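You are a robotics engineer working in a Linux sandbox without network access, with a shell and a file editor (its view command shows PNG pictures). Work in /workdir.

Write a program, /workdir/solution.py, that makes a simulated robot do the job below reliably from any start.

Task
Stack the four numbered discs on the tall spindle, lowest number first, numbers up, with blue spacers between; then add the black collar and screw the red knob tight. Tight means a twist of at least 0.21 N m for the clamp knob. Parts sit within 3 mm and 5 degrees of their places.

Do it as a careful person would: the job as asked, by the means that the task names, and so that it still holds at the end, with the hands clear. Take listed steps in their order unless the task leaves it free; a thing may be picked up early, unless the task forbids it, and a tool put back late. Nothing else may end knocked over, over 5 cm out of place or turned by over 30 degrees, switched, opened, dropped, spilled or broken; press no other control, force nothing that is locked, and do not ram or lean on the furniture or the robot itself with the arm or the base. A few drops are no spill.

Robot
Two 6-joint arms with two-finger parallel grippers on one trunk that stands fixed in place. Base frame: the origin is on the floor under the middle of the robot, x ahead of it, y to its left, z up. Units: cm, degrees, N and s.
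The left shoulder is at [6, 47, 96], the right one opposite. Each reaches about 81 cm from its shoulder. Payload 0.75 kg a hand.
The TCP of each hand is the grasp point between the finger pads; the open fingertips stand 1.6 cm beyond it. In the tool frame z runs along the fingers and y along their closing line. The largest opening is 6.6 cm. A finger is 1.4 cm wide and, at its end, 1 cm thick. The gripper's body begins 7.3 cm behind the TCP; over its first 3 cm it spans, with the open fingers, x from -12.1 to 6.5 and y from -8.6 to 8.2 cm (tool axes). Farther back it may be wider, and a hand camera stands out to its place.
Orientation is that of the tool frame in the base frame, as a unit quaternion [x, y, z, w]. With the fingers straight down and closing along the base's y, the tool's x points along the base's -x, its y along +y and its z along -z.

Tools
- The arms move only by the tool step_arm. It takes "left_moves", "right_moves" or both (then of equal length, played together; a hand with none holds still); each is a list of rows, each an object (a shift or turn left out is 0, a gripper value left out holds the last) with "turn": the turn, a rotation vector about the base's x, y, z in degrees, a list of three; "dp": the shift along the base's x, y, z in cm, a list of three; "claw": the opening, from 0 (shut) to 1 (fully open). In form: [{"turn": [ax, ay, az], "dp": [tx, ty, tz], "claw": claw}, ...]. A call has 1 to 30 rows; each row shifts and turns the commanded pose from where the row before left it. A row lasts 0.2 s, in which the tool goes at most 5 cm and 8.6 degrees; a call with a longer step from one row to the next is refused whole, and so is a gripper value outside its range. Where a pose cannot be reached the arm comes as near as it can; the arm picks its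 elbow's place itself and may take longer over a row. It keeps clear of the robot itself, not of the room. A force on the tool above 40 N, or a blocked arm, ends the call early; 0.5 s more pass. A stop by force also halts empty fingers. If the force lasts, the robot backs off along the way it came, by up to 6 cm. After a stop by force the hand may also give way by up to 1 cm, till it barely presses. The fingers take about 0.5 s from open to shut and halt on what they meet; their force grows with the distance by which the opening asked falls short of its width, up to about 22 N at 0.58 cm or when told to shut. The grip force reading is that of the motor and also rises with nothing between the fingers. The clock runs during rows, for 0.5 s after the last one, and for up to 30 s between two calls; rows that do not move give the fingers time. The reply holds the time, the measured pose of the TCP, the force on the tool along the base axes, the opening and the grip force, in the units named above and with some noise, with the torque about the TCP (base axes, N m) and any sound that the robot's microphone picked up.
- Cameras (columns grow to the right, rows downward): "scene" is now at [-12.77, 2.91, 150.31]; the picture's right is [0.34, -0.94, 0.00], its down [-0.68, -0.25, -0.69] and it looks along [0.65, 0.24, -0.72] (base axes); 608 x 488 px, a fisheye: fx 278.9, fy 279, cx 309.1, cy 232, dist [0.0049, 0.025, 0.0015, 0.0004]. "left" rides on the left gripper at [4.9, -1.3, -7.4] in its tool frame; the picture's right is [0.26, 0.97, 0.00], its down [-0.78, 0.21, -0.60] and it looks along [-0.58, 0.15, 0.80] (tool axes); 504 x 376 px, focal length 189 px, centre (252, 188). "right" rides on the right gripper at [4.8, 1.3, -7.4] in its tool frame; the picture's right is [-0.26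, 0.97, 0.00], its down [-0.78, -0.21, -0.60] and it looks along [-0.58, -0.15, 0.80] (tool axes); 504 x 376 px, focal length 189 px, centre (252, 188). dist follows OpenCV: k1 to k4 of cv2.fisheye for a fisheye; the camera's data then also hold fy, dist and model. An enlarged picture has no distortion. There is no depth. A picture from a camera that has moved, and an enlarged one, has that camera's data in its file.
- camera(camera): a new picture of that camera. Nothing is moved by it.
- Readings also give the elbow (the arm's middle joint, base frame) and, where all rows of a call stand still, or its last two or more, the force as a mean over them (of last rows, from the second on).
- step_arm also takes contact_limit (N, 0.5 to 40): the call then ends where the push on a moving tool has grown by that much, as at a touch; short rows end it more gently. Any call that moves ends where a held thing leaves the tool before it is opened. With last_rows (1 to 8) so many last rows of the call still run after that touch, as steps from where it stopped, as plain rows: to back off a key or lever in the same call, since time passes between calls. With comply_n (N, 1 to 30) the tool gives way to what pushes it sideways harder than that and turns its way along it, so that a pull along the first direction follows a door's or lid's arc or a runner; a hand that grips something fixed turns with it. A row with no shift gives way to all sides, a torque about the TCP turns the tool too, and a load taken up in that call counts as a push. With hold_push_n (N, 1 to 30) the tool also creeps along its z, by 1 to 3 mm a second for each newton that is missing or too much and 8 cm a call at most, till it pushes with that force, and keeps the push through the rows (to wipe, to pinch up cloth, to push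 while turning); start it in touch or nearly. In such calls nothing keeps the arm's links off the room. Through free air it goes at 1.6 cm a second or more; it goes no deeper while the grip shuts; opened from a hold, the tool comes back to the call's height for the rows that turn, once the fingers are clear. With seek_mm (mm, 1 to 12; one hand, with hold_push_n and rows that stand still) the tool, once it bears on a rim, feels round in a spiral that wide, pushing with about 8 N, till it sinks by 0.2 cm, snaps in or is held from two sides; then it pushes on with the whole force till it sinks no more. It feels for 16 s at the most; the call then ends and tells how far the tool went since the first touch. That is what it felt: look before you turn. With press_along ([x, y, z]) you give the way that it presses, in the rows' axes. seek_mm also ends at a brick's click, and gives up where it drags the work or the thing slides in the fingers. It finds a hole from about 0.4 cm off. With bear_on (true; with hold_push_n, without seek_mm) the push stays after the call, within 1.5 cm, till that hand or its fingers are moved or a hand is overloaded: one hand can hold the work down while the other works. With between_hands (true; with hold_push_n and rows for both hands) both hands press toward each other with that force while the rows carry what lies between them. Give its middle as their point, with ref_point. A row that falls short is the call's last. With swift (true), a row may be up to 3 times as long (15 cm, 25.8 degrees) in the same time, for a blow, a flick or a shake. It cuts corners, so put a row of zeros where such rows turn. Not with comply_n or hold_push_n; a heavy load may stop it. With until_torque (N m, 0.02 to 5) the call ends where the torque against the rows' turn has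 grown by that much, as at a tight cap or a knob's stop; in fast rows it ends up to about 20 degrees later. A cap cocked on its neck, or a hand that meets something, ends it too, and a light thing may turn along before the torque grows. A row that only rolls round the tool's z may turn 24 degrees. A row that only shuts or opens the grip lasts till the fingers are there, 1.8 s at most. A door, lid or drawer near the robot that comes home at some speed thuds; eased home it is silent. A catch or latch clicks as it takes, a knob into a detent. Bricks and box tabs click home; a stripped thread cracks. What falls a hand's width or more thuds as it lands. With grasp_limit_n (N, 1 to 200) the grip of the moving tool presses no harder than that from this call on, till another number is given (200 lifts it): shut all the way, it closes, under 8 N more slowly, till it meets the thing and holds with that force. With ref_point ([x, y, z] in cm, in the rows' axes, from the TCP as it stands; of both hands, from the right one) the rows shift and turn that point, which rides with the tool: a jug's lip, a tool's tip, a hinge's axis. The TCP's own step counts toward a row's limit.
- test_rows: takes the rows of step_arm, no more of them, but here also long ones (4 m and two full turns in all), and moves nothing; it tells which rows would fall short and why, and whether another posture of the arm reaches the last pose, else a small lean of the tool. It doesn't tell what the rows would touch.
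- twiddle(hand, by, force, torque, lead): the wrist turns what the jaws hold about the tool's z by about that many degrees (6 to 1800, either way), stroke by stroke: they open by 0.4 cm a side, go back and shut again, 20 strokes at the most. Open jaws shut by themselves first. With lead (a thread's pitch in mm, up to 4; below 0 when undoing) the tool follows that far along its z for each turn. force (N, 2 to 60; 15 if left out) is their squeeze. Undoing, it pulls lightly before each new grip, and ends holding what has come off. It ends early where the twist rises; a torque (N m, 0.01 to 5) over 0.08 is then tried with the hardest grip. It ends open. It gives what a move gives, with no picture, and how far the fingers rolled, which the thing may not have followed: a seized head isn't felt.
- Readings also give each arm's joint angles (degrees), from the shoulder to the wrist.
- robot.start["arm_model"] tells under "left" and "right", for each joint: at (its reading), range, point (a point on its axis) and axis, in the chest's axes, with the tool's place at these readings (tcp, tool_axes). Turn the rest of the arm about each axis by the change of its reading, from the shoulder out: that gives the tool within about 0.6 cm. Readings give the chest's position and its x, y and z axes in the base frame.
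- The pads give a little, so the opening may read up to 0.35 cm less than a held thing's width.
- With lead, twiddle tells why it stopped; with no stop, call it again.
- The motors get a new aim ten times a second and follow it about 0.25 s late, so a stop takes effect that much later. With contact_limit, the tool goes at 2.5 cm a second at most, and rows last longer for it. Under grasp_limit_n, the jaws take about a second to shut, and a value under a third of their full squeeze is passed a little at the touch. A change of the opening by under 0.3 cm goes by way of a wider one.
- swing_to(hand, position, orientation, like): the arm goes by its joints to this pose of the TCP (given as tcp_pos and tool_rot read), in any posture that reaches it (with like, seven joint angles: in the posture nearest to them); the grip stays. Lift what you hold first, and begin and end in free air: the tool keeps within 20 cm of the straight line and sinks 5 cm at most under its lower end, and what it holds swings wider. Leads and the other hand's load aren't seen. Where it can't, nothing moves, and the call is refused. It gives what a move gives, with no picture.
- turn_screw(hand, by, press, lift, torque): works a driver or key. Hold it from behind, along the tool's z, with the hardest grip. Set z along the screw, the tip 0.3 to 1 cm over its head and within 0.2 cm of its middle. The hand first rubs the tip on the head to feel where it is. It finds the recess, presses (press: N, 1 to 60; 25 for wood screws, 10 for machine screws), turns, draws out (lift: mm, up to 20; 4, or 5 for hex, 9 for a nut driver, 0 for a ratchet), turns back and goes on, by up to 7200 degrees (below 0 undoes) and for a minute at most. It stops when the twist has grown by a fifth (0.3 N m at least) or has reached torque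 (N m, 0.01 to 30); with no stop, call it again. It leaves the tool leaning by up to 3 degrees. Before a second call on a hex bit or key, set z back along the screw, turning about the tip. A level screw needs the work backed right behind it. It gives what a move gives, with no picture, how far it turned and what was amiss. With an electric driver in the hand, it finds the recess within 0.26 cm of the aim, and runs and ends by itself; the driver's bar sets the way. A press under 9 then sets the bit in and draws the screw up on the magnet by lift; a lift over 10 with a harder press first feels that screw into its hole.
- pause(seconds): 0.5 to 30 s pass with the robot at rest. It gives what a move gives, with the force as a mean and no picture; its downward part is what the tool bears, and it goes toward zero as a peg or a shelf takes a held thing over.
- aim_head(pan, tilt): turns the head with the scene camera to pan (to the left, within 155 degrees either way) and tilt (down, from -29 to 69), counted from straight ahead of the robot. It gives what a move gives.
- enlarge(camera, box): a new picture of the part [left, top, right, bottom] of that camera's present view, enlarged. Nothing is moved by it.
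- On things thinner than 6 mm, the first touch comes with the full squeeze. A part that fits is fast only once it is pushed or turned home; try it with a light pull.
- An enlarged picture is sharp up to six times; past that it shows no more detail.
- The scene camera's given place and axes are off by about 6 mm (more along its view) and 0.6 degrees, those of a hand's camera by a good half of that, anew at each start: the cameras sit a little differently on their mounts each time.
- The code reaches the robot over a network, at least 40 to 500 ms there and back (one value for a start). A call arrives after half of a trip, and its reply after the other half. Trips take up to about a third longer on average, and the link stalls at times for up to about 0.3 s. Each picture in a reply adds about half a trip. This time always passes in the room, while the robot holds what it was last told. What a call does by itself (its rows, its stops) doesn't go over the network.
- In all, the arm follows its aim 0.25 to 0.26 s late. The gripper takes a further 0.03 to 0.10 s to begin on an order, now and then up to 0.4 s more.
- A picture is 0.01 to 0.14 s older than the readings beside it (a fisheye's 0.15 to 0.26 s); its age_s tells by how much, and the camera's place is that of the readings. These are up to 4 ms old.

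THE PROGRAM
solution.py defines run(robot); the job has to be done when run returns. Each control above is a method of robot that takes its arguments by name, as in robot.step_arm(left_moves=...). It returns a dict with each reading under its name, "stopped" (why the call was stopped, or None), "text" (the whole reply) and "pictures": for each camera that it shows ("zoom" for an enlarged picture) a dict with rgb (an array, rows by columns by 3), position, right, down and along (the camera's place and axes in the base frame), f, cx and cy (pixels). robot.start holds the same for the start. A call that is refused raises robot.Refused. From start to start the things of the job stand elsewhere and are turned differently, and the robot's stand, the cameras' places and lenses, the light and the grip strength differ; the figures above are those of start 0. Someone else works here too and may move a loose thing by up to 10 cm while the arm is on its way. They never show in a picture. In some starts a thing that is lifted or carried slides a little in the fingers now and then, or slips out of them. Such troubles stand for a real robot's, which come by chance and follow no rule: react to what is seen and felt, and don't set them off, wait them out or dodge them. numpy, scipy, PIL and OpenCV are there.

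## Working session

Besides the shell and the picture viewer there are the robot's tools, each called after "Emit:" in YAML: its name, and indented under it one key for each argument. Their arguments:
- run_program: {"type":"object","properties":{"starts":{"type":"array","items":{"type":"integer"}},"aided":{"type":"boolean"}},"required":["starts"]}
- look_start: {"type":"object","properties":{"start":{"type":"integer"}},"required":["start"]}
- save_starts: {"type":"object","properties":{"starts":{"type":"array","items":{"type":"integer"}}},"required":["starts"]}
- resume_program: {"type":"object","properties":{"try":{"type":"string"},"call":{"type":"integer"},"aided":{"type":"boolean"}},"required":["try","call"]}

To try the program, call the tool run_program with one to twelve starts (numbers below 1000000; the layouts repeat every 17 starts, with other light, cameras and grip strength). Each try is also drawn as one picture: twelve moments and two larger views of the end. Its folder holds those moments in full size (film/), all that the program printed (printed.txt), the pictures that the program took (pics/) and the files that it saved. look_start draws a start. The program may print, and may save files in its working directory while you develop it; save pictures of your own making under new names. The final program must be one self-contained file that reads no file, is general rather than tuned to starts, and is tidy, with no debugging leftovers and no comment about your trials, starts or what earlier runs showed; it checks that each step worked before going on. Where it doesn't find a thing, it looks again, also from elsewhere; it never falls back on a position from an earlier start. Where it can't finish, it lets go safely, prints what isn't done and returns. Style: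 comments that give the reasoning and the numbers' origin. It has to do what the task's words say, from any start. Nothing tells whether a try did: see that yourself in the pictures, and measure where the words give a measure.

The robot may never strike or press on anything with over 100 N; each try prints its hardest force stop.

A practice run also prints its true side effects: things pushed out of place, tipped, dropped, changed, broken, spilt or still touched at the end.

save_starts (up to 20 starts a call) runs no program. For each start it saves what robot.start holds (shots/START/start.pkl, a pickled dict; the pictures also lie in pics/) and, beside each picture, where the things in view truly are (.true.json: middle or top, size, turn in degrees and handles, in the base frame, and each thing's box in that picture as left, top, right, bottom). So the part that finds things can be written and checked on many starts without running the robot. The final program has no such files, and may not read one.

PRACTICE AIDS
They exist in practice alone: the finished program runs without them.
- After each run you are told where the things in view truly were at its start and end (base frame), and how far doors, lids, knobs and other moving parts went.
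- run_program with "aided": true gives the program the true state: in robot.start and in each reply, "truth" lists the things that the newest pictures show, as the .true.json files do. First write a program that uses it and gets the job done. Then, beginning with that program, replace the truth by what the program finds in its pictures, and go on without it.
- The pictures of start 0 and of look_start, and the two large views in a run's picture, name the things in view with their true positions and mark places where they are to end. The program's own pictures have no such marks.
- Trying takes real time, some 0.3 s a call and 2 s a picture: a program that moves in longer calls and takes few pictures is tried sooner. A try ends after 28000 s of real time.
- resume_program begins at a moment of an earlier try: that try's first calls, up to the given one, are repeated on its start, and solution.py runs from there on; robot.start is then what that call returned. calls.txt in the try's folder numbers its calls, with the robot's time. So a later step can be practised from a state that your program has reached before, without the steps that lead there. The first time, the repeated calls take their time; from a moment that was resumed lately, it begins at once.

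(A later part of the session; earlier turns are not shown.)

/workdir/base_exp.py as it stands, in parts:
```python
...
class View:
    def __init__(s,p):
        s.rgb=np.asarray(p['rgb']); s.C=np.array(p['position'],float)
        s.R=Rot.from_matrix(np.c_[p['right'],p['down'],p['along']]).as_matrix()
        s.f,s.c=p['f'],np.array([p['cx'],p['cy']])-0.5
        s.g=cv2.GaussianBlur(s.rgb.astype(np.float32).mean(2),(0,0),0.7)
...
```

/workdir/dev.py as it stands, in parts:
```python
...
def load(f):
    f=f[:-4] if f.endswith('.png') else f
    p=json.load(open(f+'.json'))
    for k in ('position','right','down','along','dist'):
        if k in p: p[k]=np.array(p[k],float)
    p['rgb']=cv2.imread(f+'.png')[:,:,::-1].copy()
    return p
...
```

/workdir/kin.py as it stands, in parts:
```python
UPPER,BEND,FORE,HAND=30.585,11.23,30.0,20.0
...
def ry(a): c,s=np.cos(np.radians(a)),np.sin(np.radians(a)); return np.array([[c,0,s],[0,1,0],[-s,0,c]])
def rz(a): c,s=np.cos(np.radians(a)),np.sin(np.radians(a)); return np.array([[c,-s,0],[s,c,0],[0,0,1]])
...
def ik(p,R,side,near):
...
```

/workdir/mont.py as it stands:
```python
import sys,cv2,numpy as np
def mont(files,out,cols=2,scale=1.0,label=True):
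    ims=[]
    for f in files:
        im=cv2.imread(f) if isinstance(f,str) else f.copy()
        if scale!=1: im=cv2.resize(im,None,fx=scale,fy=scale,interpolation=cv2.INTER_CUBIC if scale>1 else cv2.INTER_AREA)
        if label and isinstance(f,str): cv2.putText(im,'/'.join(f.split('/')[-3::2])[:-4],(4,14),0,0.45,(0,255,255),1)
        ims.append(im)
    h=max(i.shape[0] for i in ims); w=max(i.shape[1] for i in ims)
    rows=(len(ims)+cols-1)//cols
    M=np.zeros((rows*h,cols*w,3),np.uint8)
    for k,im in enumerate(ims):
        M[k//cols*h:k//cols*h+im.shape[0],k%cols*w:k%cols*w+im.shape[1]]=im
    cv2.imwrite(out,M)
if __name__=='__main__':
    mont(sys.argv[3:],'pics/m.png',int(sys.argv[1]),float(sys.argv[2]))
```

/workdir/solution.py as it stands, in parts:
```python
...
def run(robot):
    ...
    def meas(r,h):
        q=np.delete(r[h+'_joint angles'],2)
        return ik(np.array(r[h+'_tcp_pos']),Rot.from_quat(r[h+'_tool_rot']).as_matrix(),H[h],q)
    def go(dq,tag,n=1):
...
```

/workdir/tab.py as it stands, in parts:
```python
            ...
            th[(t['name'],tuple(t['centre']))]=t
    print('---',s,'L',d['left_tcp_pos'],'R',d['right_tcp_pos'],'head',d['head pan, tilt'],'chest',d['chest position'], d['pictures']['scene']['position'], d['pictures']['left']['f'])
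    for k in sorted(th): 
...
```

View /workdir/pics/m.png

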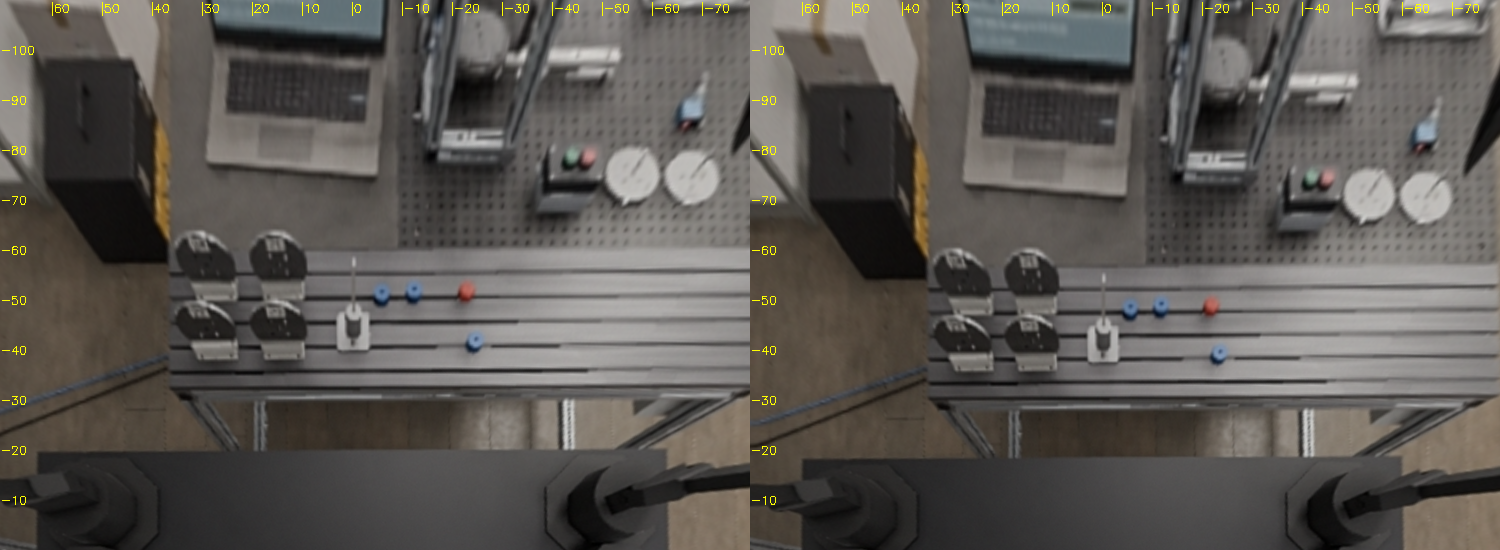

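```bash
cd /workdir
cat > t.py <<'E'
import numpy as np,json
from scipy.spatial.transform import Rotation as Rot
exec(open('kin.py').read())
def box(x,y,z,s=1.3):
    g=[np.linspace(a,b,int(np.ceil((b-a)/s))+1) for a,b in(x,y,z)]
    return np.stack(np.meshgrid(*g),-1).reshape(-1,3)
BODY=np.vstack([box((-2.3,2.3),(-8.6,8.6),(-10.3,-7.3)),box((-4.4,4.4),(-3,3),(-10.3,-9.5)),box((-12.2,-6.5),(-2.6,2.6),(-13.5,-8)),box((-7,4.5),(-2.5,2.5),(-16,-11)),box((4.3,6.5),(-2.6,2.6),(-9.3,-7.3))])
def frame(z,y):
    z=np.array(z,float);z/=np.linalg.norm(z);y=np.array(y,float);y-=z*(y@z);y/=np.linalg.norm(y)
    return np.c_[np.cross(y,z),y,z]
def sbox(P,c,h): d=np.abs(P-c)-h; return np.linalg.norm(np.maximum(d,0),axis=-1)+np.minimum(d.max(-1),0)
def clear(p,R,side,S,discs):
    q=ik(p,R,side,np.array([0,0,60,0,60,0.]))
    if q is None or q[2]<25 or q[1]>68 or q[2]>170: return -9
    if abs(q[4])<12 or abs(q[4])>120: return -9
    w=p-20*R[:,2]; e=np.array([6,47*side,96.])+rz(-side*q[0])@ry(q[1]+BEND)@[0,0,UPPER]
    P=np.vstack([p+BODY@R.T,np.linspace(w,e,8)]); r=np.r_[np.zeros(len(BODY)),np.linspace(4.5,3.5,8)]
    d=[sbox(P,[S[0]+37.3,S[1]-20,40],[50,57,40]),sbox(P,[-10,0,80],[28,60,3.3]),sbox(P,[S[0],S[1],87.6],[.5,.5,7.7])]
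    for i in(0,1):
        for j in(0,1): d.append(sbox(P,[S[0]-3.2+12*i,S[1]+13.85+13.5*j,80],[1.9,4.2,2.8]))
    for c in discs:
        a=np.hypot(P[:,1]-c[1],P[:,2]-c[2])-5.25; b=np.abs(P[:,0]-c[0])-.3
        d.append(np.hypot(np.maximum(a,0),np.maximum(b,0))+np.minimum(np.maximum(a,b),0))
    return (np.min(d,0)-r).min()
seen=set()
for s in range(17):
    th=[t for c in ('scene','left','right') for t in json.load(open(f'shots/{s}/pics/000_{c}.true.json'))['things'] if 'disc' in t['name']]
    x=min(t['centre'][0] for t in th); y=min(t['centre'][1] for t in th); S=(round(x+3.2,2),round(y-13.85,2))
    if S in seen: continue
    seen.add(S); D=[np.array([x+12*i,y+13.5*j,85.8]) for i in(0,1) for j in(0,1)]
    print('layout',s,S)
    for k,c in enumerate(D):
        O=[d for d in D if d is not c]; out=''
        for side in(1,-1):
            for sg in(1,-1):
                b=(-9,0)
                for al in range(-65,66,5):
                    u=np.array([0,np.sin(np.radians(al)),np.cos(np.radians(al))]); R=frame(-u,[sg,0,0])
                    b=max(b,(round(min(4,min(clear(c+4.2*u+[0,0,h],R,side,S,O) for h in(0,4))),1),-abs(al),al))
                if b[0]<0: continue
                pl=(-9,0)
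                for ps in range(-150,151,5):
                    z=np.array([np.cos(np.radians(ps)),np.sin(np.radians(ps)),0]); R=frame(z,[0,0,-sg])
                    pl=max(pl,(round(min(4,min(clear(np.r_[S,h]-bk*z,R,side,S,O) for h,bk in((100,4.2),(92,4.2),(92,7.5)))),1),ps))
                out+=f"  {'LR'[side<0]}{'+-'[sg<0]} pick {b[0]}@{b[-1]} place {pl[0]}@{pl[1]} |"
        print('  ',k,out)
E
python3 t.py
```

```text
layout 0 (43.0, -0.55)
   0   L+ pick 4@5 place 3.4@20 |  L- pick 4@0 place 3.4@20 |  R+ pick 0.1@-35 place 3.4@125 |  R- pick 0.3@-35 place 3.4@125 |
   1   L+ pick 4@0 place 3.4@20 |  L- pick 4@0 place 3.4@20 |
   2   L+ pick 4@0 place 3.4@20 |  L- pick 4@0 place 3.4@20 |
   3   L+ pick 4@0 place 3.4@20 |  L- pick 4@0 place 3.4@20 |
layout 1 (33.0, -20.55)
   0   L+ pick 4@5 place 0.8@-45 |  L- pick 4@5 place 0.8@-45 |  R+ pick 4@5 place 3.4@140 |  R- pick 4@0 place 3.4@140 |
   1   L+ pick 4@0 place 0.1@-25 |  L- pick 4@0 place 0.1@-25 |  R+ pick 4@-5 place 3.4@140 |  R- pick 4@-5 place 3.4@140 |
   2   L+ pick 2.9@25 place 0.1@-25 |  L- pick 1.2@25 place 0.1@-25 |  R+ pick 4@0 place 3.4@140 |  R- pick 4@0 place 3.4@140 |
   3   L+ pick 4@0 place 0.1@-25 |  L- pick 4@0 place 0.1@-25 |  R+ pick 1.2@-25 place 3.4@140 |  R- pick 2.9@-25 place 3.4@140 |
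layout 2 (33.0, -10.55)
   0   L+ pick 4@5 place 0.8@-45 |  L- pick 4@0 place 0.8@-45 |  R+ pick 2.9@0 place 3.4@145 |  R- pick 4@0 place 3.4@145 |
   1   L+ pick 4@0 place 0.1@0 |  L- pick 4@0 place 0.1@0 |  R+ pick 0.2@-30 place 3.4@145 |  R- pick 1.8@-30 place 3.4@145 |
   2   L+ pick 4@0 place 0.5@-130 |  L- pick 4@0 place 0.5@-130 |  R+ pick 4@-15 place 3.4@145 |  R- pick 4@-15 place 3.4@145 |
   3   L+ pick 4@0 place 0.1@0 |  L- pick 4@0 place 0.1@0 |
layout 3 (43.0, -15.55)
   0   L+ pick 4@10 place 3.4@-15 |  L- pick 4@10 place 3.4@-15 |  R+ pick 2.9@0 place 3.4@130 |  R- pick 4@0 place 3.4@130 |
   1   L+ pick 4@0 place 3.4@-15 |  L- pick 4@0 place 3.4@-15 |  R+ pick 0.2@-30 place 3.4@130 |  R- pick 1.8@-30 place 3.4@130 |
   2   L+ pick 0.7@35 place 3.4@-15 |  R+ pick 4@-25 place 3.4@130 |  R- pick 4@-25 place 3.4@130 |
   3   L+ pick 4@5 place 3.4@-15 |  L- pick 4@5 place 3.4@-15 |
layout 4 (43.0, -20.55)
   0   L+ pick 4@20 place 3.4@-30 |  L- pick 2.3@20 place 3.4@-30 |  R+ pick 4@5 place 3.4@130 |  R- pick 4@0 place 3.4@130 |
   1   L+ pick 4@0 place 1.0@-30 |  L- pick 4@0 place 3.2@-30 |  R+ pick 2.3@-20 place 3.4@130 |  R- pick 4@-20 place 3.4@130 |
   2   R+ pick 4@-15 place 3.4@130 |  R- pick 4@-15 place 3.4@130 |
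   3   L+ pick 4@15 place 1.0@-30 |  L- pick 4@15 place 3.2@-30 |
layout 5 (48.0, -15.55)
   0   L+ pick 4@15 place 3.4@-20 |  L- pick 3.5@15 place 3.4@-20 |  R+ pick 0.4@-10 place 3.4@120 |  R- pick 4@-10 place 3.4@120 |
   1   L+ pick 4@0 place 3.4@-20 |  L- pick 4@0 place 3.4@-20 |
   2   R+ pick 2.3@-40 place 3.4@120 |  R- pick 2.3@-40 place 3.4@120 |
   3   L+ pick 4@20 place 3.4@-20 |  L- pick 4@20 place 3.4@-20 |
layout 6 (43.0, -10.55)
   0   L+ pick 4@5 place 3.4@-5 |  L- pick 4@0 place 3.4@-5 |  R+ pick 0.4@-10 place 3.4@130 |  R- pick 4@-10 place 3.4@130 |
   1   L+ pick 4@0 place 3.4@-5 |  L- pick 4@0 place 3.4@-5 |
   2   L+ pick 2.9@25 place 3.4@-5 |  L- pick 1.2@25 place 3.4@-5 |  R+ pick 3.3@-35 place 3.4@130 |  R- pick 3.3@-35 place 3.4@130 |
   3   L+ pick 4@0 place 3.4@-5 |  L- pick 4@0 place 3.4@-5 |
layout 7 (33.0, -15.55)
   0   L+ pick 4@5 place 0.8@-45 |  L- pick 4@0 place 0.8@-45 |  R+ pick 4@5 place 3.4@145 |  R- pick 4@0 place 3.4@145 |
   1   L+ pick 4@0 place 0.1@-15 |  L- pick 4@0 place 0.1@-15 |  R+ pick 2.3@-20 place 3.4@145 |  R- pick 4@-20 place 3.4@145 |
   2   L+ pick 4@10 place 0.1@-15 |  L- pick 4@10 place 0.1@-15 |  R+ pick 4@-5 place 3.4@145 |  R- pick 4@-5 place 3.4@145 |
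   3   L+ pick 4@0 place 0.1@-15 |  L- pick 4@0 place 0.1@-15 |  R- pick 0.7@-35 place 3.4@145 |
layout 8 (38.0, -15.55)
   0   L+ pick 4@5 place 3.4@-30 |  L- pick 4@0 place 3.4@-30 |  R+ pick 4@5 place 3.4@135 |  R- pick 4@0 place 3.4@135 |
   1   L+ pick 4@0 place 2.5@-20 |  L- pick 4@0 place 3.2@-30 |  R+ pick 1.2@-25 place 3.4@135 |  R- pick 2.9@-25 place 3.4@135 |
   2   L+ pick 4@20 place 2.5@-20 |  L- pick 2.3@20 place 3.2@-30 |  R+ pick 4@-15 place 3.4@135 |  R- pick 4@-15 place 3.4@135 |
   3   L+ pick 4@0 place 2.5@-20 |  L- pick 4@0 place 3.2@-30 |
layout 10 (38.0, -5.55)
   0   L+ pick 4@5 place 3.4@-30 |  L- pick 4@0 place 3.4@-30 |  R+ pick 0.1@-15 place 3.4@140 |  R- pick 3.9@-15 place 3.4@140 |
   1   L+ pick 4@0 place 2.5@-20 |  L- pick 4@0 place 3.2@-30 |
   2   L+ pick 4@0 place 2.5@-20 |  L- pick 4@0 place 3.2@-30 |  R+ pick 3.3@-35 place 3.4@140 |  R- pick 3.3@-35 place 3.4@140 |
   3   L+ pick 4@0 place 2.5@-20 |  L- pick 4@0 place 3.2@-30 |
layout 13 (48.0, -10.55)
   0   L+ pick 4@5 place 3.4@-5 |  L- pick 4@5 place 3.4@-5 |  R+ pick 0.1@-20 place 3.4@120 |  R- pick 2.8@-20 place 3.4@120 |
   1   L+ pick 4@0 place 3.4@-5 |  L- pick 4@0 place 3.4@-5 |
   2   R+ pick 0.2@-55 place 3.4@120 |  R- pick 0.2@-55 place 3.4@120 |
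   3   L+ pick 4@10 place 3.4@-5 |  L- pick 4@10 place 3.4@-5 |
layout 14 (33.0, -5.55)
   0   L+ pick 4@5 place 0.8@-45 |  L- pick 4@0 place 0.8@-45 |  R+ pick 0.4@-10 place 3.4@150 |  R- pick 4@-10 place 3.4@150 |
   1   L+ pick 4@0 place 0.1@10 |  L- pick 4@0 place 0.1@10 |
   2   L+ pick 4@0 place 0.6@-125 |  L- pick 4@0 place 0.6@-130 |  R+ pick 4@-25 place 3.4@150 |  R- pick 4@-25 place 3.4@150 |
   3   L+ pick 4@0 place 0.1@10 |  L- pick 4@0 place 0.1@10 |
layout 15 (38.0, -10.55)
   0   L+ pick 4@5 place 3.4@-30 |  L- pick 4@0 place 3.4@-30 |  R+ pick 1.6@-5 place 3.4@140 |  R- pick 4@-5 place 3.4@140 |
   1   L+ pick 4@0 place 2.5@-20 |  L- pick 4@0 place 3.2@-30 |  R- pick 0.7@-35 place 3.4@140 |
   2   L+ pick 4@10 place 2.5@-20 |  L- pick 4@10 place 3.2@-30 |  R+ pick 4@-25 place 3.4@140 |  R- pick 4@-25 place 3.4@140 |
   3   L+ pick 4@0 place 2.5@-20 |  L- pick 4@0 place 3.2@-30 |
```

```bash
cd /workdir
cat > t.py <<'E'
import pickle,cv2,numpy as np
from mont import mont
ims=[]
for h in('left','right'):
    A=np.array([pickle.load(open(f'shots/{s}/start.pkl','rb'))['pictures'][h]['rgb'][:,:,::-1] for s in range(17)])
    for s in (0,2,3,7): ims.append(cv2.resize((255*(A[s,80:260,110:400]/255)**.7).astype(np.uint8),None,fx=1.5,fy=1.5,interpolation=cv2.INTER_CUBIC))
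mont(ims,'pics/m.png',4)
E
python3 t.py
```

```text
(no output)
```

View /workdir/pics/m.png

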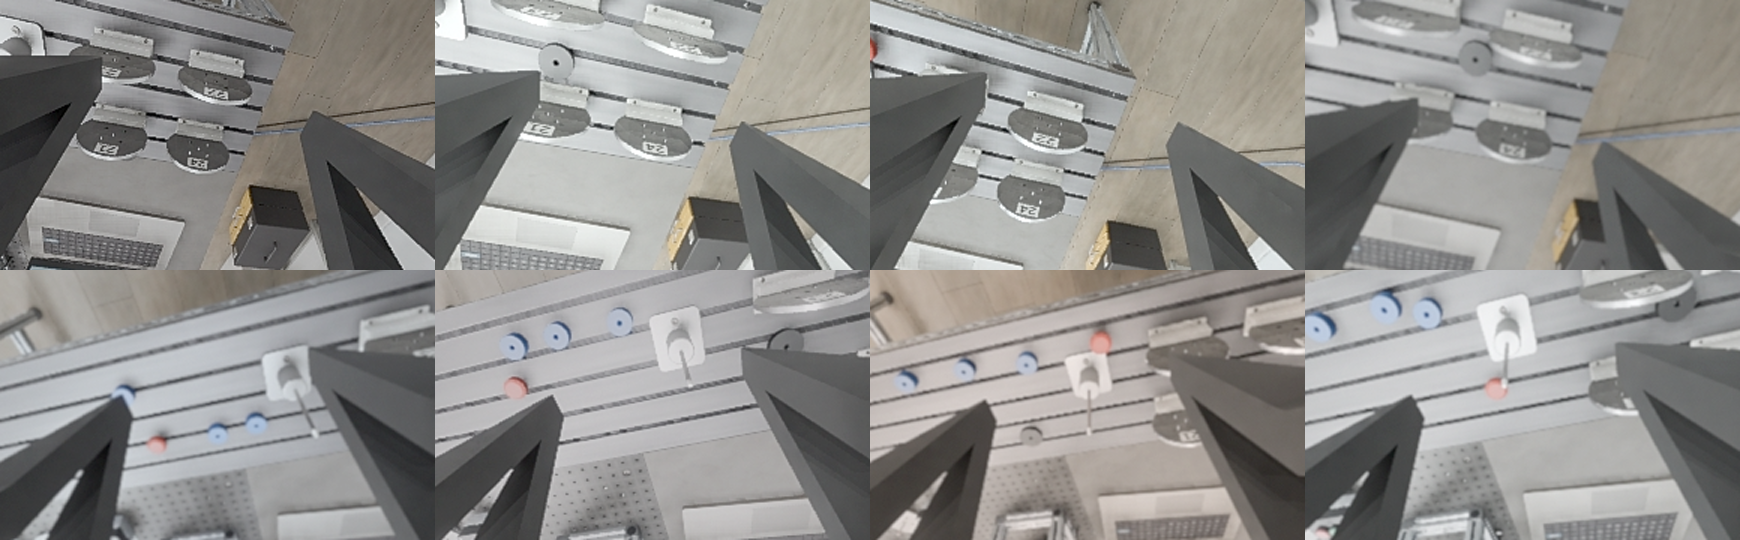

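```bash
cd /workdir; mkdir -p src; cat > src/a_geom.py <<'E'
import itertools

import cv2
import numpy as np
from scipy.optimize import least_squares
from scipy.spatial.transform import Rotation

X, Y, Z = np.eye(3)


class Trouble(Exception):
    """A step did not work; the text says which."""


def unit(v):
    v = np.asarray(v, float)
    return v / np.linalg.norm(v, axis=-1, keepdims=True)


def rot(degrees):
    """Matrix (or matrices) of a rotation vector."""
    return Rotation.from_rotvec(degrees, degrees=True).as_matrix()


def rotvec(R):
    return Rotation.from_matrix(R).as_rotvec(degrees=True)


def heading(degrees):
    return np.array([np.cos(np.radians(degrees)), np.sin(np.radians(degrees)), 0.0])


def frame(z, y):
    """Tool axes from the fingers' direction and the closing line."""
    z = unit(z)
    x = unit(np.cross(y, z))
    return np.column_stack([x, np.cross(z, x), z])


def segment(a, b, n):
    """Points and tangents of a straight edge."""
    return np.linspace(a, b, n), np.tile(unit(np.subtract(b, a)), (n, 1))


def circle(centre, axis, radius, n=60):
    """Points and tangents of a circular edge, anticlockwise about its axis."""
    u = unit(np.cross(axis, [0.6, 0.7, 0.1]))
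    a = np.linspace(0, 2 * np.pi, n, endpoint=False)[:, None]
    out = np.cos(a) * u + np.sin(a) * np.cross(axis, u)
    return centre + radius * out, np.cross(axis, out)


def join(*edges):
    return tuple(np.concatenate(part) for part in zip(*edges))


def sample(image, uv):
    """Picture values at any array of places; NaN outside the picture."""
    grid = np.clip(uv, -9, 9999).reshape(-1, uv.shape[-2], 2).astype(np.float32)
    out = cv2.remap(image, grid, None, cv2.INTER_LINEAR, borderMode=cv2.BORDER_CONSTANT, borderValue=(np.nan,) * 3)
    return out.reshape(uv.shape[:-1] + image.shape[2:])


class View:
    """A pinhole picture with its camera's pose (R: columns right, down, along)."""

    def __init__(self, picture):
        self.rgb = np.asarray(picture["rgb"])[..., :3].astype(np.float32)
        self.C = np.array(picture["position"], float)
        self.R = Rotation.from_matrix(np.column_stack([picture[k] for k in ("right", "down", "along")])).as_matrix()
        self.f = picture["f"]
        self.centre = np.array([picture["cx"], picture["cy"]]) - 0.5    # pixel indices count from a pixel's middle
        # The logarithm makes contrast independent of exposure; the offset keeps the grain in black areas down.
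        self.tone = np.log(cv2.GaussianBlur(self.rgb.mean(2), (0, 0), 0.8) + 20)

    def moved(self, turn, shift):
        """The same picture, its camera turned about itself and shifted."""
        other = object.__new__(View)
        other.__dict__.update(self.__dict__, R=rot(turn) @ self.R, C=self.C + shift)
        return other

    def project(self, points):
        q = (points - self.C) @ self.R
        return self.centre + self.f * q[..., :2] / np.maximum(q[..., 2:], 1e-3)

    def ray(self, uv):
        d = (np.asarray(uv, float) - self.centre) / self.f
        return unit(d @ self.R[:, :2].T + self.R[:, 2])

    def hit(self, uv, level, axis=2):
        """Where the rays through uv meet the plane with that coordinate."""
        d = self.ray(uv)
        return self.C + d * ((level - self.C[axis]) / d[..., axis:axis + 1])

    def normals(self, points, tangents):
        """Places of edge points and the unit normals there (to the tangent's right as the picture is seen)."""
        uv = self.project(points)
        t = self.project(points + 0.01 * tangents) - uv
        return uv, t[..., ::-1] * [-1, 1] / (np.linalg.norm(t, axis=-1, keepdims=True) + 1e-9)

    def contrast(self, points, tangents, width):
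        """Rise in tone across edges, over that many pixels to each side."""
        uv, n = self.normals(points, tangents)
        return np.nan_to_num(sample(self.tone, uv + width * n) - sample(self.tone, uv - width * n))

    def edges(self, points, tangents, reach, sign=0):
        """The best edge within reach (pixels) across each point: its place, its normal and whether there is one."""
        uv, n = self.normals(points, tangents)
        t = np.arange(-reach - 1.5, reach + 1.6, 0.5)
        line = uv[:, None] + t[:, None] * n[:, None]
        along = n[:, None, ::-1] * [1, -1]
        profile = sum(sample(self.tone, line + k * along) for k in (-1.5, 0, 1.5)) / 3
        slope = np.nan_to_num(profile[:, 4:] - profile[:, :-4])
        sign = np.broadcast_to(sign, len(uv))[:, None]
        slope = np.where(sign == 0, np.abs(slope), slope * sign)
        peak = (slope[:, 1:-1] >= slope[:, :-2]) & (slope[:, 1:-1] > slope[:, 2:])
        # Among clear edges the nearer one wins: strength counts by its root only.
        merit = peak * np.sqrt(np.clip(slope[:, 1:-1], 0, None)) * np.exp(-0.7 * (t[3:-3] / reach) ** 2)
        i, row = merit.argmax(1), np.arange(len(uv))
        a, b, c = slope[row, i], slope[row, i + 1], slope[row, i + 2]
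        offset = t[i + 3] + 0.25 * (a - c) / np.minimum(a - 2 * b + c, -1e-9)
        found = (merit.max(1) > 0) & (b > 0.03)
        return uv + np.where(found, offset, 0)[:, None] * n, n, found


def fit_edges(model, start, spread, reaches, noise=0.4):
    """Fit parameters so that modelled edges fall on those in the pictures.

    model(x) lists (view, points, tangents, sign, used); spread is how far each parameter may plausibly be from start.
    Returns the parameters and, for each listed curve, the share of its used points that lie on an edge.
    """
    start = np.array(start, float)
    x = start
    for reach in reaches:
        seen = []
        for view, points, tangents, sign, used in model(x):
            uv, n, found = view.edges(points, tangents, reach, sign)
            seen.append((uv, n, found & used, np.sum(np.broadcast_to(used, len(uv)))))

        def misses(x):
            return [((curve[0].project(curve[1]) - uv) * n).sum(1)[found]
                    for curve, (uv, n, found, _) in zip(model(x), seen)]

        def residuals(x):
            r = np.concatenate(misses(x)) / max(noise, reach / 5)
            # Cauchy's loss, so that wrong edges lose their pull; the prior stays quadratic.
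            return np.r_[np.sign(r) * np.sqrt(np.log1p(r * r)), (x - start) / spread]

        x = least_squares(residuals, x, x_scale=spread, max_nfev=12).x
    return x, np.array([np.sum(np.abs(m) < 2.5 * noise) / max(s[3], 1) for m, s in zip(misses(x), seen)])
E
cat > t.py <<'E'
import pickle
exec(open('src/a_geom.py').read())
np.set_printoptions(precision=2,suppress=True,linewidth=150)
V=[]
for s in range(17):
    d=pickle.load(open(f'shots/{s}/start.pkl','rb'))
    for h in('left','right'):
        v=View(d['pictures'][h]); R=Rotation.from_quat(d[h+'_tool_rot']).as_matrix()
        v.C=R.T@(v.C-d[h+'_tcp_pos']); v.R=R.T@v.R; v.w=d[h+'_width']/2; V.append(v)
print(np.mean([v.C for v in V[::2]],0),np.mean([v.C for v in V[1::2]],0),np.mean([v.R for v in V[::2]],0).T.round(4).tolist(),np.mean([v.R for v in V[1::2]],0).T.round(4).tolist())
def fing(g,w):
    a,b,t0,t1,a2=g; E=[];S=[]
    for s in(-1,1):
        E+=[segment([a,s*w,1.6],[-a,s*w,1.6],8),segment([-a,s*w,1.6],[-b,s*w,-1.5],25),segment([b,s*(w+t1),-1.5],[a2,s*(w+t0),1.6],25)]
        S+=[np.full(58,s)]
    return join(*E),np.concatenate(S)
g=np.array([.45,1.5,0.1,1.3,.45]); M=np.zeros((34,3))
for it in range(4):
    for k,v in enumerate(V):
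        (P,T),S=fing(g,v.w)
        if it<2:
            a=np.arange(-1,1.01,.1); G=np.stack(np.meshgrid(a,a,a),-1).reshape(-1,3)
            sc=np.clip(v.contrast(P[None]-G[:,None],T,2)*S,-.1,.4).sum(1); M[k]=G[sc.argmax()]
        M[k],sh=fit_edges(lambda x:[(v.moved([0,0,0],x),P,T,S,True)],M[k],np.ones(3),(5,2))
        if it==3: print(k,M[k],sh,end='; ')
    obs=[]
    for k,v in enumerate(V):
        (P,T),S=fing(g,v.w); obs.append(v.moved([0,0,0],M[k]).edges(P,T,5 if it<3 else 2,S))
    def res(x):
        r=[]
        for k,v in enumerate(V):
            (P,T),S=fing(x[:5],v.w); uv,n,f=obs[k]; r.append(((v.project(P-x[5+3*k:8+3*k])-uv)*n).sum(1)[f]/.4)
        return np.concatenate(r+[x[5:]/.35])
    r=least_squares(res,np.r_[g,M.ravel()],loss='soft_l1',max_nfev=10); g=r.x[:5]; M=r.x[5:].reshape(-1,3); print(g,M[::2].mean(0),M[1::2].mean(0),M.std(0),np.median(np.abs(r.fun))*.4)
from mont import mont
ims=[]
for k in(0,4,14,1,5,15):
    v=V[k];(P,T),S=fing(g,v.w); im=cv2.resize((255*(v.rgb[80:260,110:400,::-1]/255)**.7).astype(np.uint8),None,fx=2,fy=2)
    for u in (v.project(P-M[k])-[110,80]+.5)*2-.5: cv2.circle(im,(int(u[0]),int(u[1])),1,(0,0,255),-1)
    ims.append(im)
mont(ims,'pics/m.png',3)
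E
python3 t.py
```

```text
[ 4.85 -1.3  -7.35] [ 4.86  1.28 -7.43] [[0.2564, 0.9666, -0.0003], [-0.7755, 0.2055, -0.5969], [-0.5769, 0.1533, 0.8023]] [[-0.256, 0.9667, -0.0003], [-0.7755, -0.2056, -0.597], [-0.5771, -0.1526, 0.8023]]
[0.6  1.21 0.72 0.83 0.19] [-0.57  0.09  0.04] [-0.63  0.04  0.11] [0.3  0.25 0.37] 0.5987000394118435
[0.53 1.15 0.38 1.2  0.36] [-0.49  0.06  0.06] [-0.56 -0.01  0.23] [0.31 0.19 0.29] 0.31127411838451535
[0.49 1.11 0.21 1.43 0.45] [-0.45  0.06  0.07] [-0.53 -0.01  0.23] [0.31 0.19 0.3 ] 0.33161425100080716
0 [-0.89  0.01 -0.44] [0.58]; 1 [-0.38 -0.21  0.14] [0.84]; 2 [-0.64  0.14 -0.05] [0.78]; 3 [-0.74 -0.18  0.41] [0.89]; 4 [-0.74  0.35  0.48] [0.88]; 5 [-0.43 -0.01  0.21] [0.87]; 6 [-0.61  0.14  0.21] [0.84]; 7 [-0.21  0.13  0.09] [0.84]; 8 [-1.02  0.13  0.26] [0.61]; 9 [-0.92 -0.27  0.54] [0.87]; 10 [ 0.46 -0.44 -0.7 ] [0.8]; 11 [-0.42  0.18 -0.18] [0.84]; 12 [-0.63  0.13  0.18] [0.83]; 13 [-0.48  0.26  0.31] [0.84]; 14 [0.16 0.14 0.17] [0.7]; 15 [-0.91 -0.1   0.9 ] [0.79]; 16 [-0.45  0.09 -0.03] [0.87]; 17 [-0.43  0.24 -0.31] [0.82]; 18 [-0.52  0.21  0.63] [0.86]; 19 [-0.36 -0.11  0.12] [0.71]; 20 [0.03 0.33 0.16] [0.79]; 21 [-0.68 -0.39  0.3 ] [0.83]; 22 [-0.64 -0.03  0.01] [0.88]; 23 [-0.55 -0.03  0.08] [0.79]; 24 [-0.48 -0.05 -0.07] [0.8]; 25 [-0.52  0.11  0.32] [0.87]; 26 [-0.13  0.03  0.05] [0.94]; 27 [-0.68  0.04  0.11] [0.78]; 28 [-0.63  0.1   0.3 ] [0.71]; 29 [-0.37 -0.21  0.06] [0.91]; 30 [-0.62 -0.2  -0.14] [0.76]; 31 [-0.78  0.2   0.42] [0.86]; 32 [-0.21 -0.07  0.04] [0.9]; 33 [-0.07  0.22  0.38] [0.84]; [0.47 1.11 0.16 1.49 0.47] [-0.44  0.06  0.06] [-0.51 -0.01  0.22] [0.31 0.19 0.3 ] 0.29039361682464127
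```

View /workdir/pics/m.png

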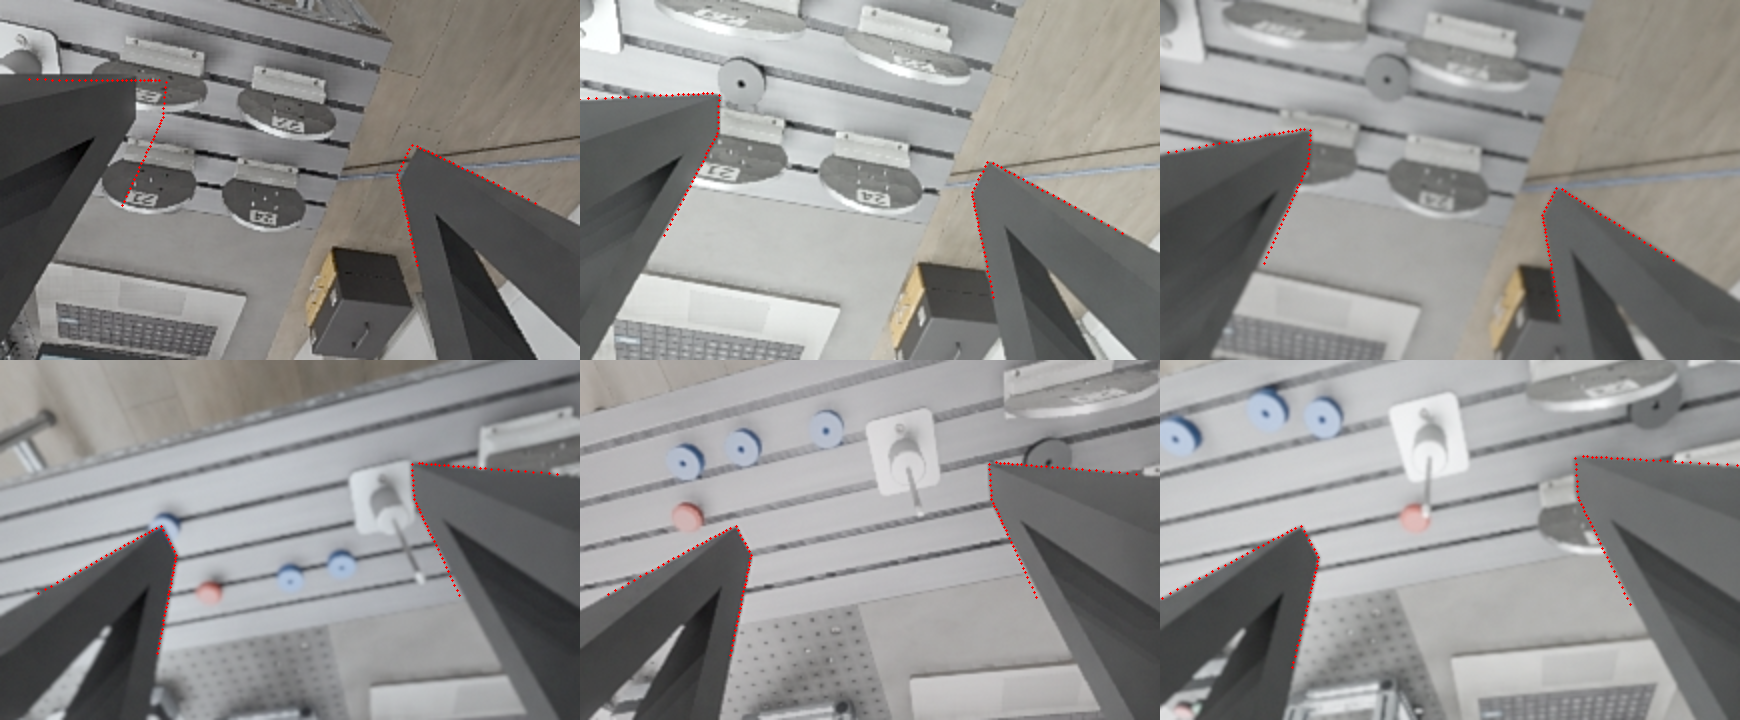

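```bash
cd /workdir
cat > src/b_arm.py <<'E'


# ---------------------------------------------------------------- arms

# Link lengths, the upper arm's kink and the joint ranges are those of robot.start["arm_model"]. The ranges are drawn
# in a little, and the elbow stays 9 degrees short of straight, where the arm would lose a direction.
UPPER, KINK, FORE, HAND = 30.585, 11.23, 30.0, 20.0
LOW = np.array([-170, -98, 20, -170, -100, -170])
HIGH = np.array([170, 68, 172, 170, 121, 170])
OPEN = 6.6


def about(axis, degrees):
    """Rotation about a coordinate axis (quicker than rot)."""
    c, s = np.cos(np.radians(degrees)), np.sin(np.radians(degrees))
    return np.array([[c, 0, s], [0, 1, 0], [-s, 0, c]] if axis == "y" else [[c, -s, 0], [s, c, 0], [0, 0, 1]])


class Link:
    """The robot, with its latest readings."""

    def __init__(self, robot):
        self.robot, self.last = robot, dict(robot.start)

    def call(self, name, **arguments):
        reply = getattr(self.robot, name)(**arguments)
        self.last.update(reply)
        return reply


class Arm:
    """One arm, commanded in the table's frame: true = turn @ read + shift, as found by its own camera."""

    def __init__(self, link, name):
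        self.link, self.name, self.side = link, name, 1 if name == "left" else -1
        self.shoulder = np.array([6.0, 47.0 * self.side, 96.0])
        self.turn, self.shift = np.eye(3), np.zeros(3)
        self.mount = np.zeros(3)            # the camera's true place minus its given one, in tool axes
        self.aim = self.read()              # the commanded pose, which the robot does not report
        self.way = np.zeros(6)              # which way each joint was last driven
        self.learnt = np.zeros((2, 6))      # lag beyond the friction model, for either way
        self.load = None                    # (centre in tool axes, radius) of what is held

    def read(self):
        last = self.link.last
        return np.array(last[self.name + "_tcp_pos"]), Rotation.from_quat(last[self.name + "_tool_rot"]).as_matrix()

    def true(self, p, R):
        return self.turn @ p + self.shift, self.turn @ R

    def pose(self):
        return self.true(*self.read())

    def width(self):
        return self.link.last[self.name + "_width"]

    def joints(self):
        """Joint angles, refined from the tool's pose, which is reported more finely than they are."""
        coarse = np.delete(self.link.last[self.name + "_joint angles"], 2)
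        fine = [q for q in self.inverse(*self.read()) if np.abs(q - coarse).max() < 1.5]
        return fine[0] if fine else coarse

    def forward(self, q):
        """TCP, tool axes and elbow as the readings would give them."""
        m = -self.side
        base = about("z", m * q[0])
        elbow = self.shoulder + UPPER * (base @ about("y", q[1] + KINK))[:, 2]
        fore = base @ about("y", q[1] + q[2])
        R = fore @ about("z", m * q[3]) @ about("y", q[4]) @ about("z", m * q[5])
        return elbow + FORE * fore[:, 2] + HAND * R[:, 2], R, elbow

    def inverse(self, p, R):
        """Both wrist postures, elbow up, for a pose in the readings' frame."""
        m = -self.side
        w = p - HAND * R[:, 2] - self.shoulder
        d = np.linalg.norm(w)
        if not 5 < d < UPPER + FORE:
            return []
        waist = np.degrees(np.arctan2(w[1], w[0]))
        lift = np.degrees(np.arccos(w[2] / d) - np.arccos((UPPER ** 2 + d * d - FORE ** 2) / (2 * UPPER * d))) - KINK
        bend = np.degrees(np.arccos((d * d - UPPER ** 2 - FORE ** 2) / (2 * UPPER * FORE))) + KINK
        M = (about("z", waist) @ about("y", lift + bend)).T @ R
        a, b, c = np.degrees([np.arctan2(M[1, 2], M[0, 2]), np.arccos(np.clip(M[2, 2], -1, 1)),
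                              np.arctan2(M[2, 1], -M[2, 0])])
        return [(np.array([m * waist, lift, bend, m * a + k, s * b, m * c + k]) + 180) % 360 - 180
                for k, s in ((0, 1), (180, -1))]

    def solve(self, p, R, near=None, slack=0):
        """The posture within the joints' ranges for a true pose that is nearest to a given one, or None."""
        near = self.joints() if near is None else near
        options = [q for q in self.inverse(self.turn.T @ (p - self.shift), self.turn.T @ R)
                   if np.all(q > LOW - slack) and np.all(q < HIGH + slack)]
        return min(options, key=lambda q: np.abs(q - near).sum(), default=None)

    def lag(self, q, way):
        """Command minus angle at which each joint just moves that way (0: the middle of its dead band).

        Measured by ramping each joint to and fro. The shoulder's and elbow's friction grows with the weight they
        bear, and nearly cancels their sag on the way down.
        """
        p, R, elbow = self.forward(q)
        reach = np.linalg.norm((p - 0.5 * HAND * R[:, 2] - self.shoulder)[:2])
        minus = np.array([-0.17, -0.45 - 0.042 * reach, -0.87, -0.15, -0.15, -0.2]) + self.learnt[0]
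        plus = np.array([0.17, -0.1, 0.15, 0.2, 0.25, 0.2]) + self.learnt[1]
        return (plus + minus) / 2 + way * (plus - minus) / 2

    def learn(self, before, target):
        """Put part of what a joint missed its target by into its lag, if it did move."""
        now = self.joints()
        for j in range(6):
            if self.way[j] * (now[j] - before[j]) > 0.3:
                side = int(self.way[j] > 0)
                self.learnt[side, j] = np.clip(self.learnt[side, j] + 0.35 * (target[j] - now[j]), -0.6, 0.6)

    def play(self, rows, **options):
        """Run rows; a stop leaves the command unknown, so it is then taken to be in the dead band's middle."""
        for k in range(0, len(rows), 30):
            reply = self.link.call("step_arm", **{self.name + "_moves": rows[k:k + 30]}, **options)
            if reply["stopped"]:
                self.forget_aim()
                return reply["stopped"]
        return None

    def forget_aim(self):
        q = self.joints()
        self.way = np.zeros(6)
        self.aim = self.forward(q + self.lag(q, self.way))[:2]

    def row(self, q):
        p, R, _ = self.forward(q + self.lag(q, self.way))
        row = {"dp": (p - self.aim[0]).tolist(), "turn": rotvec(R @ self.aim[1].T).tolist()}
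        self.aim = p, R
        return row

    def glide(self, p, R, step=1.0, free=True):
        """Straight to a true pose at step cm a row, each joint led by its lag. Returns why it stopped, if it did."""
        p0, R0 = self.pose()
        swing = rotvec(R @ R0.T)
        n = int(np.ceil(max(np.linalg.norm(p - p0) / step, np.linalg.norm(swing) / (2.5 * step), 1)))
        path = [self.joints()]
        for k in range(1, n + 1):
            q = self.solve(p0 + (p - p0) * k / n, rot(swing * k / n) @ R0, path[-1], slack=4)
            if q is None or np.abs(q - path[-1]).max() > 40:
                raise Trouble(f"the {self.name} arm cannot reach that far")
            path.append(q)
        rows = []
        for a, b in zip(path, path[1:]):
            # A joint with next to nothing to do rests mid-band, where the command's scatter cannot move it.
            self.way = np.sign(b - a) * (np.abs(b - a) * n > [0.02, 0.03, 0.04, 0.06, 0.06, 0.15])
            rows.append(self.row(b))
        stopped = self.play(rows)
        if free and not stopped:
            self.learn(path[0], path[-1])
        return stopped

    def settle(self, p, R, within=0.1, tries=5):
        """Repeat a move until the readings are there; the scatter of a single one is about a millimetre."""
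        for _ in range(tries):
            now, axes = self.pose()
            if np.linalg.norm(now - p) < within and np.linalg.norm(rotvec(R @ axes.T)) < 0.3 + 4 * within:
                return
            if self.glide(p, R):
                raise Trouble(f"the {self.name} hand met something")

    def swing(self, q):
        """By the joints to a posture. This command is absolute, so it also makes the aim known again."""
        self.way = np.sign(q - self.joints())
        p, R, _ = self.forward(q + self.lag(q, self.way))
        reply = self.link.call("swing_to", hand=self.name, position=p.tolist(),
                               orientation=Rotation.from_matrix(R).as_quat().tolist(), like=np.insert(q, 2, 0).tolist())
        self.aim = p, R
        if reply["stopped"]:
            self.forget_aim()
            raise Trouble(f"the {self.name} arm was stopped on its way: {reply['stopped']}")

    def grip(self, width, **options):
        return self.play([{"claw": float(np.clip(width / OPEN, 0, 1))}, {}], **options)
E
cat > src/x1.py <<'E'
import pickle
np.set_printoptions(precision=2,suppress=True,linewidth=170)
def run(robot):
    link=Link(robot); L,Rr=Arm(link,'left'),Arm(link,'right'); log=[]; out=open('log.txt','w')
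    D=np.array([t['centre'] for t in robot.start['truth'] if 'disc' in t['name']]); S=np.array([D[:,0].min()+3.2,D[:,1].min()-13.85,0])
    def shot(a,tag):
        p=link.call('camera',camera=a.name)['pictures'][a.name]
        log.append((a.name,tag,p,a.read(),a.joints(),a.width()))
    def go(a,p,R,tag='pose',st=True):
        q=a.solve(np.array(p,float),R)
        if q is None: print('unreach',p,file=out); return
        try: a.swing(q)
        except robot.Refused as e: print('REF',e,file=out); return
        e=[]
        for i in range(4 if st else 0):
            e.append(np.linalg.norm(a.pose()[0]-p)); a.glide(np.array(p,float),R)
        print(a.name,np.array(p),q,np.array(e),a.pose()[0]-p,rotvec(a.pose()[1]@R.T),file=out)
        shot(a,tag)
    def T(az,tilt,yaw):
        return rot(tilt*np.cross(-Z,heading(az)))@frame(-Z,heading(yaw+90))
    go(L,[25,45,118],T(0,0,0),st=False)
    a=Rr
    for yaw in(0,90,180,-90): go(a,S+[0,-16,98],T(0,0,yaw),'roll')
    go(a,S+[-4,-30,95],T(0,0,0),'open')
    for w in(3.3,0): a.grip(w); shot(a,'open')
    a.glide(S+[-8,-52,92],T(0,0,0)); a.glide(S+[-8,-52,84],T(0,0,0))
    for z in np.arange(83,80,-.4):
        a.glide(S+[-8,-52,z],T(0,0,0),free=False); print(z,a.pose()[0],link.last['right_contact_force'],file=out)
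    shot(a,'touch'); a.glide(S+[-8,-52,95],T(0,0,0)); a.grip(6.6)
    go(a,S+[-2,-4,102],T(60,15,0)); go(a,S+[0,-10,104],T(90,30,90)); go(a,S+[0,-10,104],T(90,30,-90)); go(a,S+[5,5,104],T(60,45,90))
    go(a,S+[4,-6,101],frame(heading(125),Z)); go(a,S+[4,-6,101],frame(heading(125),-Z)); go(a,S+[0,-12,106],frame(Y,X))
    go(a,[25,-45,118],T(0,0,0),st=False)
    a=L
    for yaw in(0,90,180,-90): go(a,S+[-3,22,101],T(0,0,yaw),'roll')
    for w in(6.6,3.3,0): a.grip(w); shot(a,'open')
    a.grip(6.6)
    go(a,S+[-3,16,99],T(-90,25,-90)); go(a,S+[8,16,99],T(-90,45,-90)); go(a,S+[8,27,99],T(-90,15,-90)); go(a,S+[0,12,106],frame(-Y,-X)); go(a,S+[-3,14,104],T(-70,60,90))
    go(a,S+[-3,6,104],frame(heading(-60),Z)); go(a,[25,45,118],T(0,0,0),st=False)
    pickle.dump((S,log),open('log.pkl','wb'))
E
cat src/a_geom.py src/b_arm.py src/x1.py > solution.py
```

```text
(no output)
```

Emit:
run_program:
  starts: [0,10,11]
  aided: true

```text
start 0: the program ran to its end; ended at 158 s after 162 calls; force stops 1, the hardest at 52 N; side effects: none; picture: runs/007_start0/film.png
truly, at the start (base frame, cm): numbered disc middle [51.8, 13.3, 85.8], turned -90.0 degrees; spacer middle [49.9, -6.2, 80.9], turned -114.0 degrees; numbered disc middle [39.8, 26.8, 85.8], turned -90.0 degrees; spacer middle [50.5, -12.6, 80.9], turned 120.0 degrees; numbered disc middle [39.8, 13.3, 85.8], turned -90.0 degrees; spacer middle [40.4, -24.7, 80.9], turned 47.0 degrees; numbered disc middle [51.8, 26.8, 85.8], turned -90.0 degrees; clamp knob middle [50.2, -23.0, 81.0], turned 146.0 degrees
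truly, at the end (base frame, cm): numbered disc middle [51.8, 13.3, 85.8], turned -90.0 degrees; spacer middle [49.9, -6.2, 80.9], turned -114.0 degrees; numbered disc middle [39.8, 26.8, 85.8], turned -90.0 degrees; spacer middle [50.5, -12.6, 80.9], turned 120.0 degrees; numbered disc middle [39.8, 13.3, 85.8], turned -90.0 degrees; spacer middle [40.4, -24.7, 80.9], turned 47.0 degrees; numbered disc middle [51.8, 26.8, 85.8], turned -90.0 degrees; clamp knob middle [50.2, -23.0, 81.0], turned 146.0 degrees
truly, parts that move: green button slides from 0 (shut) to 4 (open) mm: -0 at the start, -0 to -0 on the way, -0 at the end; red button slides from 0 (shut) to 4 (open) mm: -0 at the start, -0 to -0 on the way, -0 at the end

start 10: the program ran to its end; ended at 173 s after 162 calls; force stops 2, the hardest at 50 N; side effects: none; picture: runs/007_start10/film.png
truly, at the start (base frame, cm): numbered disc middle [46.8, 8.3, 85.8], turned -90.0 degrees; spacer middle [33.5, -14.5, 80.9], turned -90.0 degrees; numbered disc middle [34.8, 21.8, 85.8], turned -90.0 degrees; spacer middle [36.0, -22.5, 80.9], turned 60.0 degrees; numbered disc middle [34.8, 8.3, 85.8], turned -90.0 degrees; spacer middle [44.7, -35.4, 80.9], turned 133.0 degrees; numbered disc middle [46.8, 21.8, 85.8], turned -90.0 degrees; clamp collar middle [43.3, -14.5, 80.6], turned 94.0 degrees; clamp knob middle [41.0, 5.1, 81.0], turned -23.0 degrees
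truly, at the end (base frame, cm): numbered disc middle [46.8, 8.3, 85.8], turned -90.0 degrees; spacer middle [33.5, -14.5, 80.9], turned -90.0 degrees; numbered disc middle [34.8, 21.8, 85.8], turned -90.0 degrees; spacer middle [36.0, -22.5, 80.9], turned 60.0 degrees; numbered disc middle [34.8, 8.3, 85.8], turned -90.0 degrees; spacer middle [44.7, -35.4, 80.9], turned 133.0 degrees; numbered disc middle [46.8, 21.8, 85.8], turned -90.0 degrees; clamp collar middle [43.3, -14.5, 80.6], turned 94.0 degrees; clamp knob middle [41.0, 5.1, 81.0], turned -23.0 degrees
truly, parts that move: green button slides from 0 (shut) to 4 (open) mm: -0 at the start, -0 to -0 on the way, -0 at the end; red button slides from 0 (shut) to 4 (open) mm: -0 at the start, -0 to -0 on the way, -0 at the end

start 11: the program ran to its end; ended at 163 s after 162 calls; force stops 1, the hardest at 54 N; side effects: none; picture: runs/007_start11/film.png
truly, at the start (base frame, cm): numbered disc middle [41.8, -6.7, 85.8], turned -90.0 degrees; spacer middle [28.5, -29.5, 80.9], turned -90.0 degrees; numbered disc middle [29.8, 6.8, 85.8], turned -90.0 degrees; spacer middle [28.5, -35.7, 80.9], turned -90.0 degrees; numbered disc middle [29.8, -6.7, 85.8], turned -90.0 degrees; spacer middle [27.1, -46.8, 80.9], turned -175.0 degrees; numbered disc middle [41.8, 6.8, 85.8], turned -90.0 degrees; clamp collar middle [41.6, -41.4, 80.6], turned 54.0 degrees; clamp knob middle [25.0, -20.8, 81.0], turned 73.0 degrees
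truly, at the end (base frame, cm): numbered disc middle [41.8, -6.7, 85.8], turned -90.0 degrees; spacer middle [28.5, -29.5, 80.9], turned -90.0 degrees; numbered disc middle [29.8, 6.8, 85.8], turned -90.0 degrees; spacer middle [28.5, -35.7, 80.9], turned -90.0 degrees; numbered disc middle [29.8, -6.7, 85.8], turned -90.0 degrees; spacer middle [27.1, -46.8, 80.9], turned -175.0 degrees; numbered disc middle [41.8, 6.8, 85.8], turned -90.0 degrees; clamp collar middle [41.6, -41.4, 80.6], turned 54.0 degrees; clamp knob middle [25.0, -20.8, 81.0], turned 73.0 degrees
truly, parts that move: green button slides from 0 (shut) to 4 (open) mm: -0 at the start, -0 to -0 on the way, -0 at the end; red button slides from 0 (shut) to 4 (open) mm: -0 at the start, -0 to -0 on the way, -0 at the end
```

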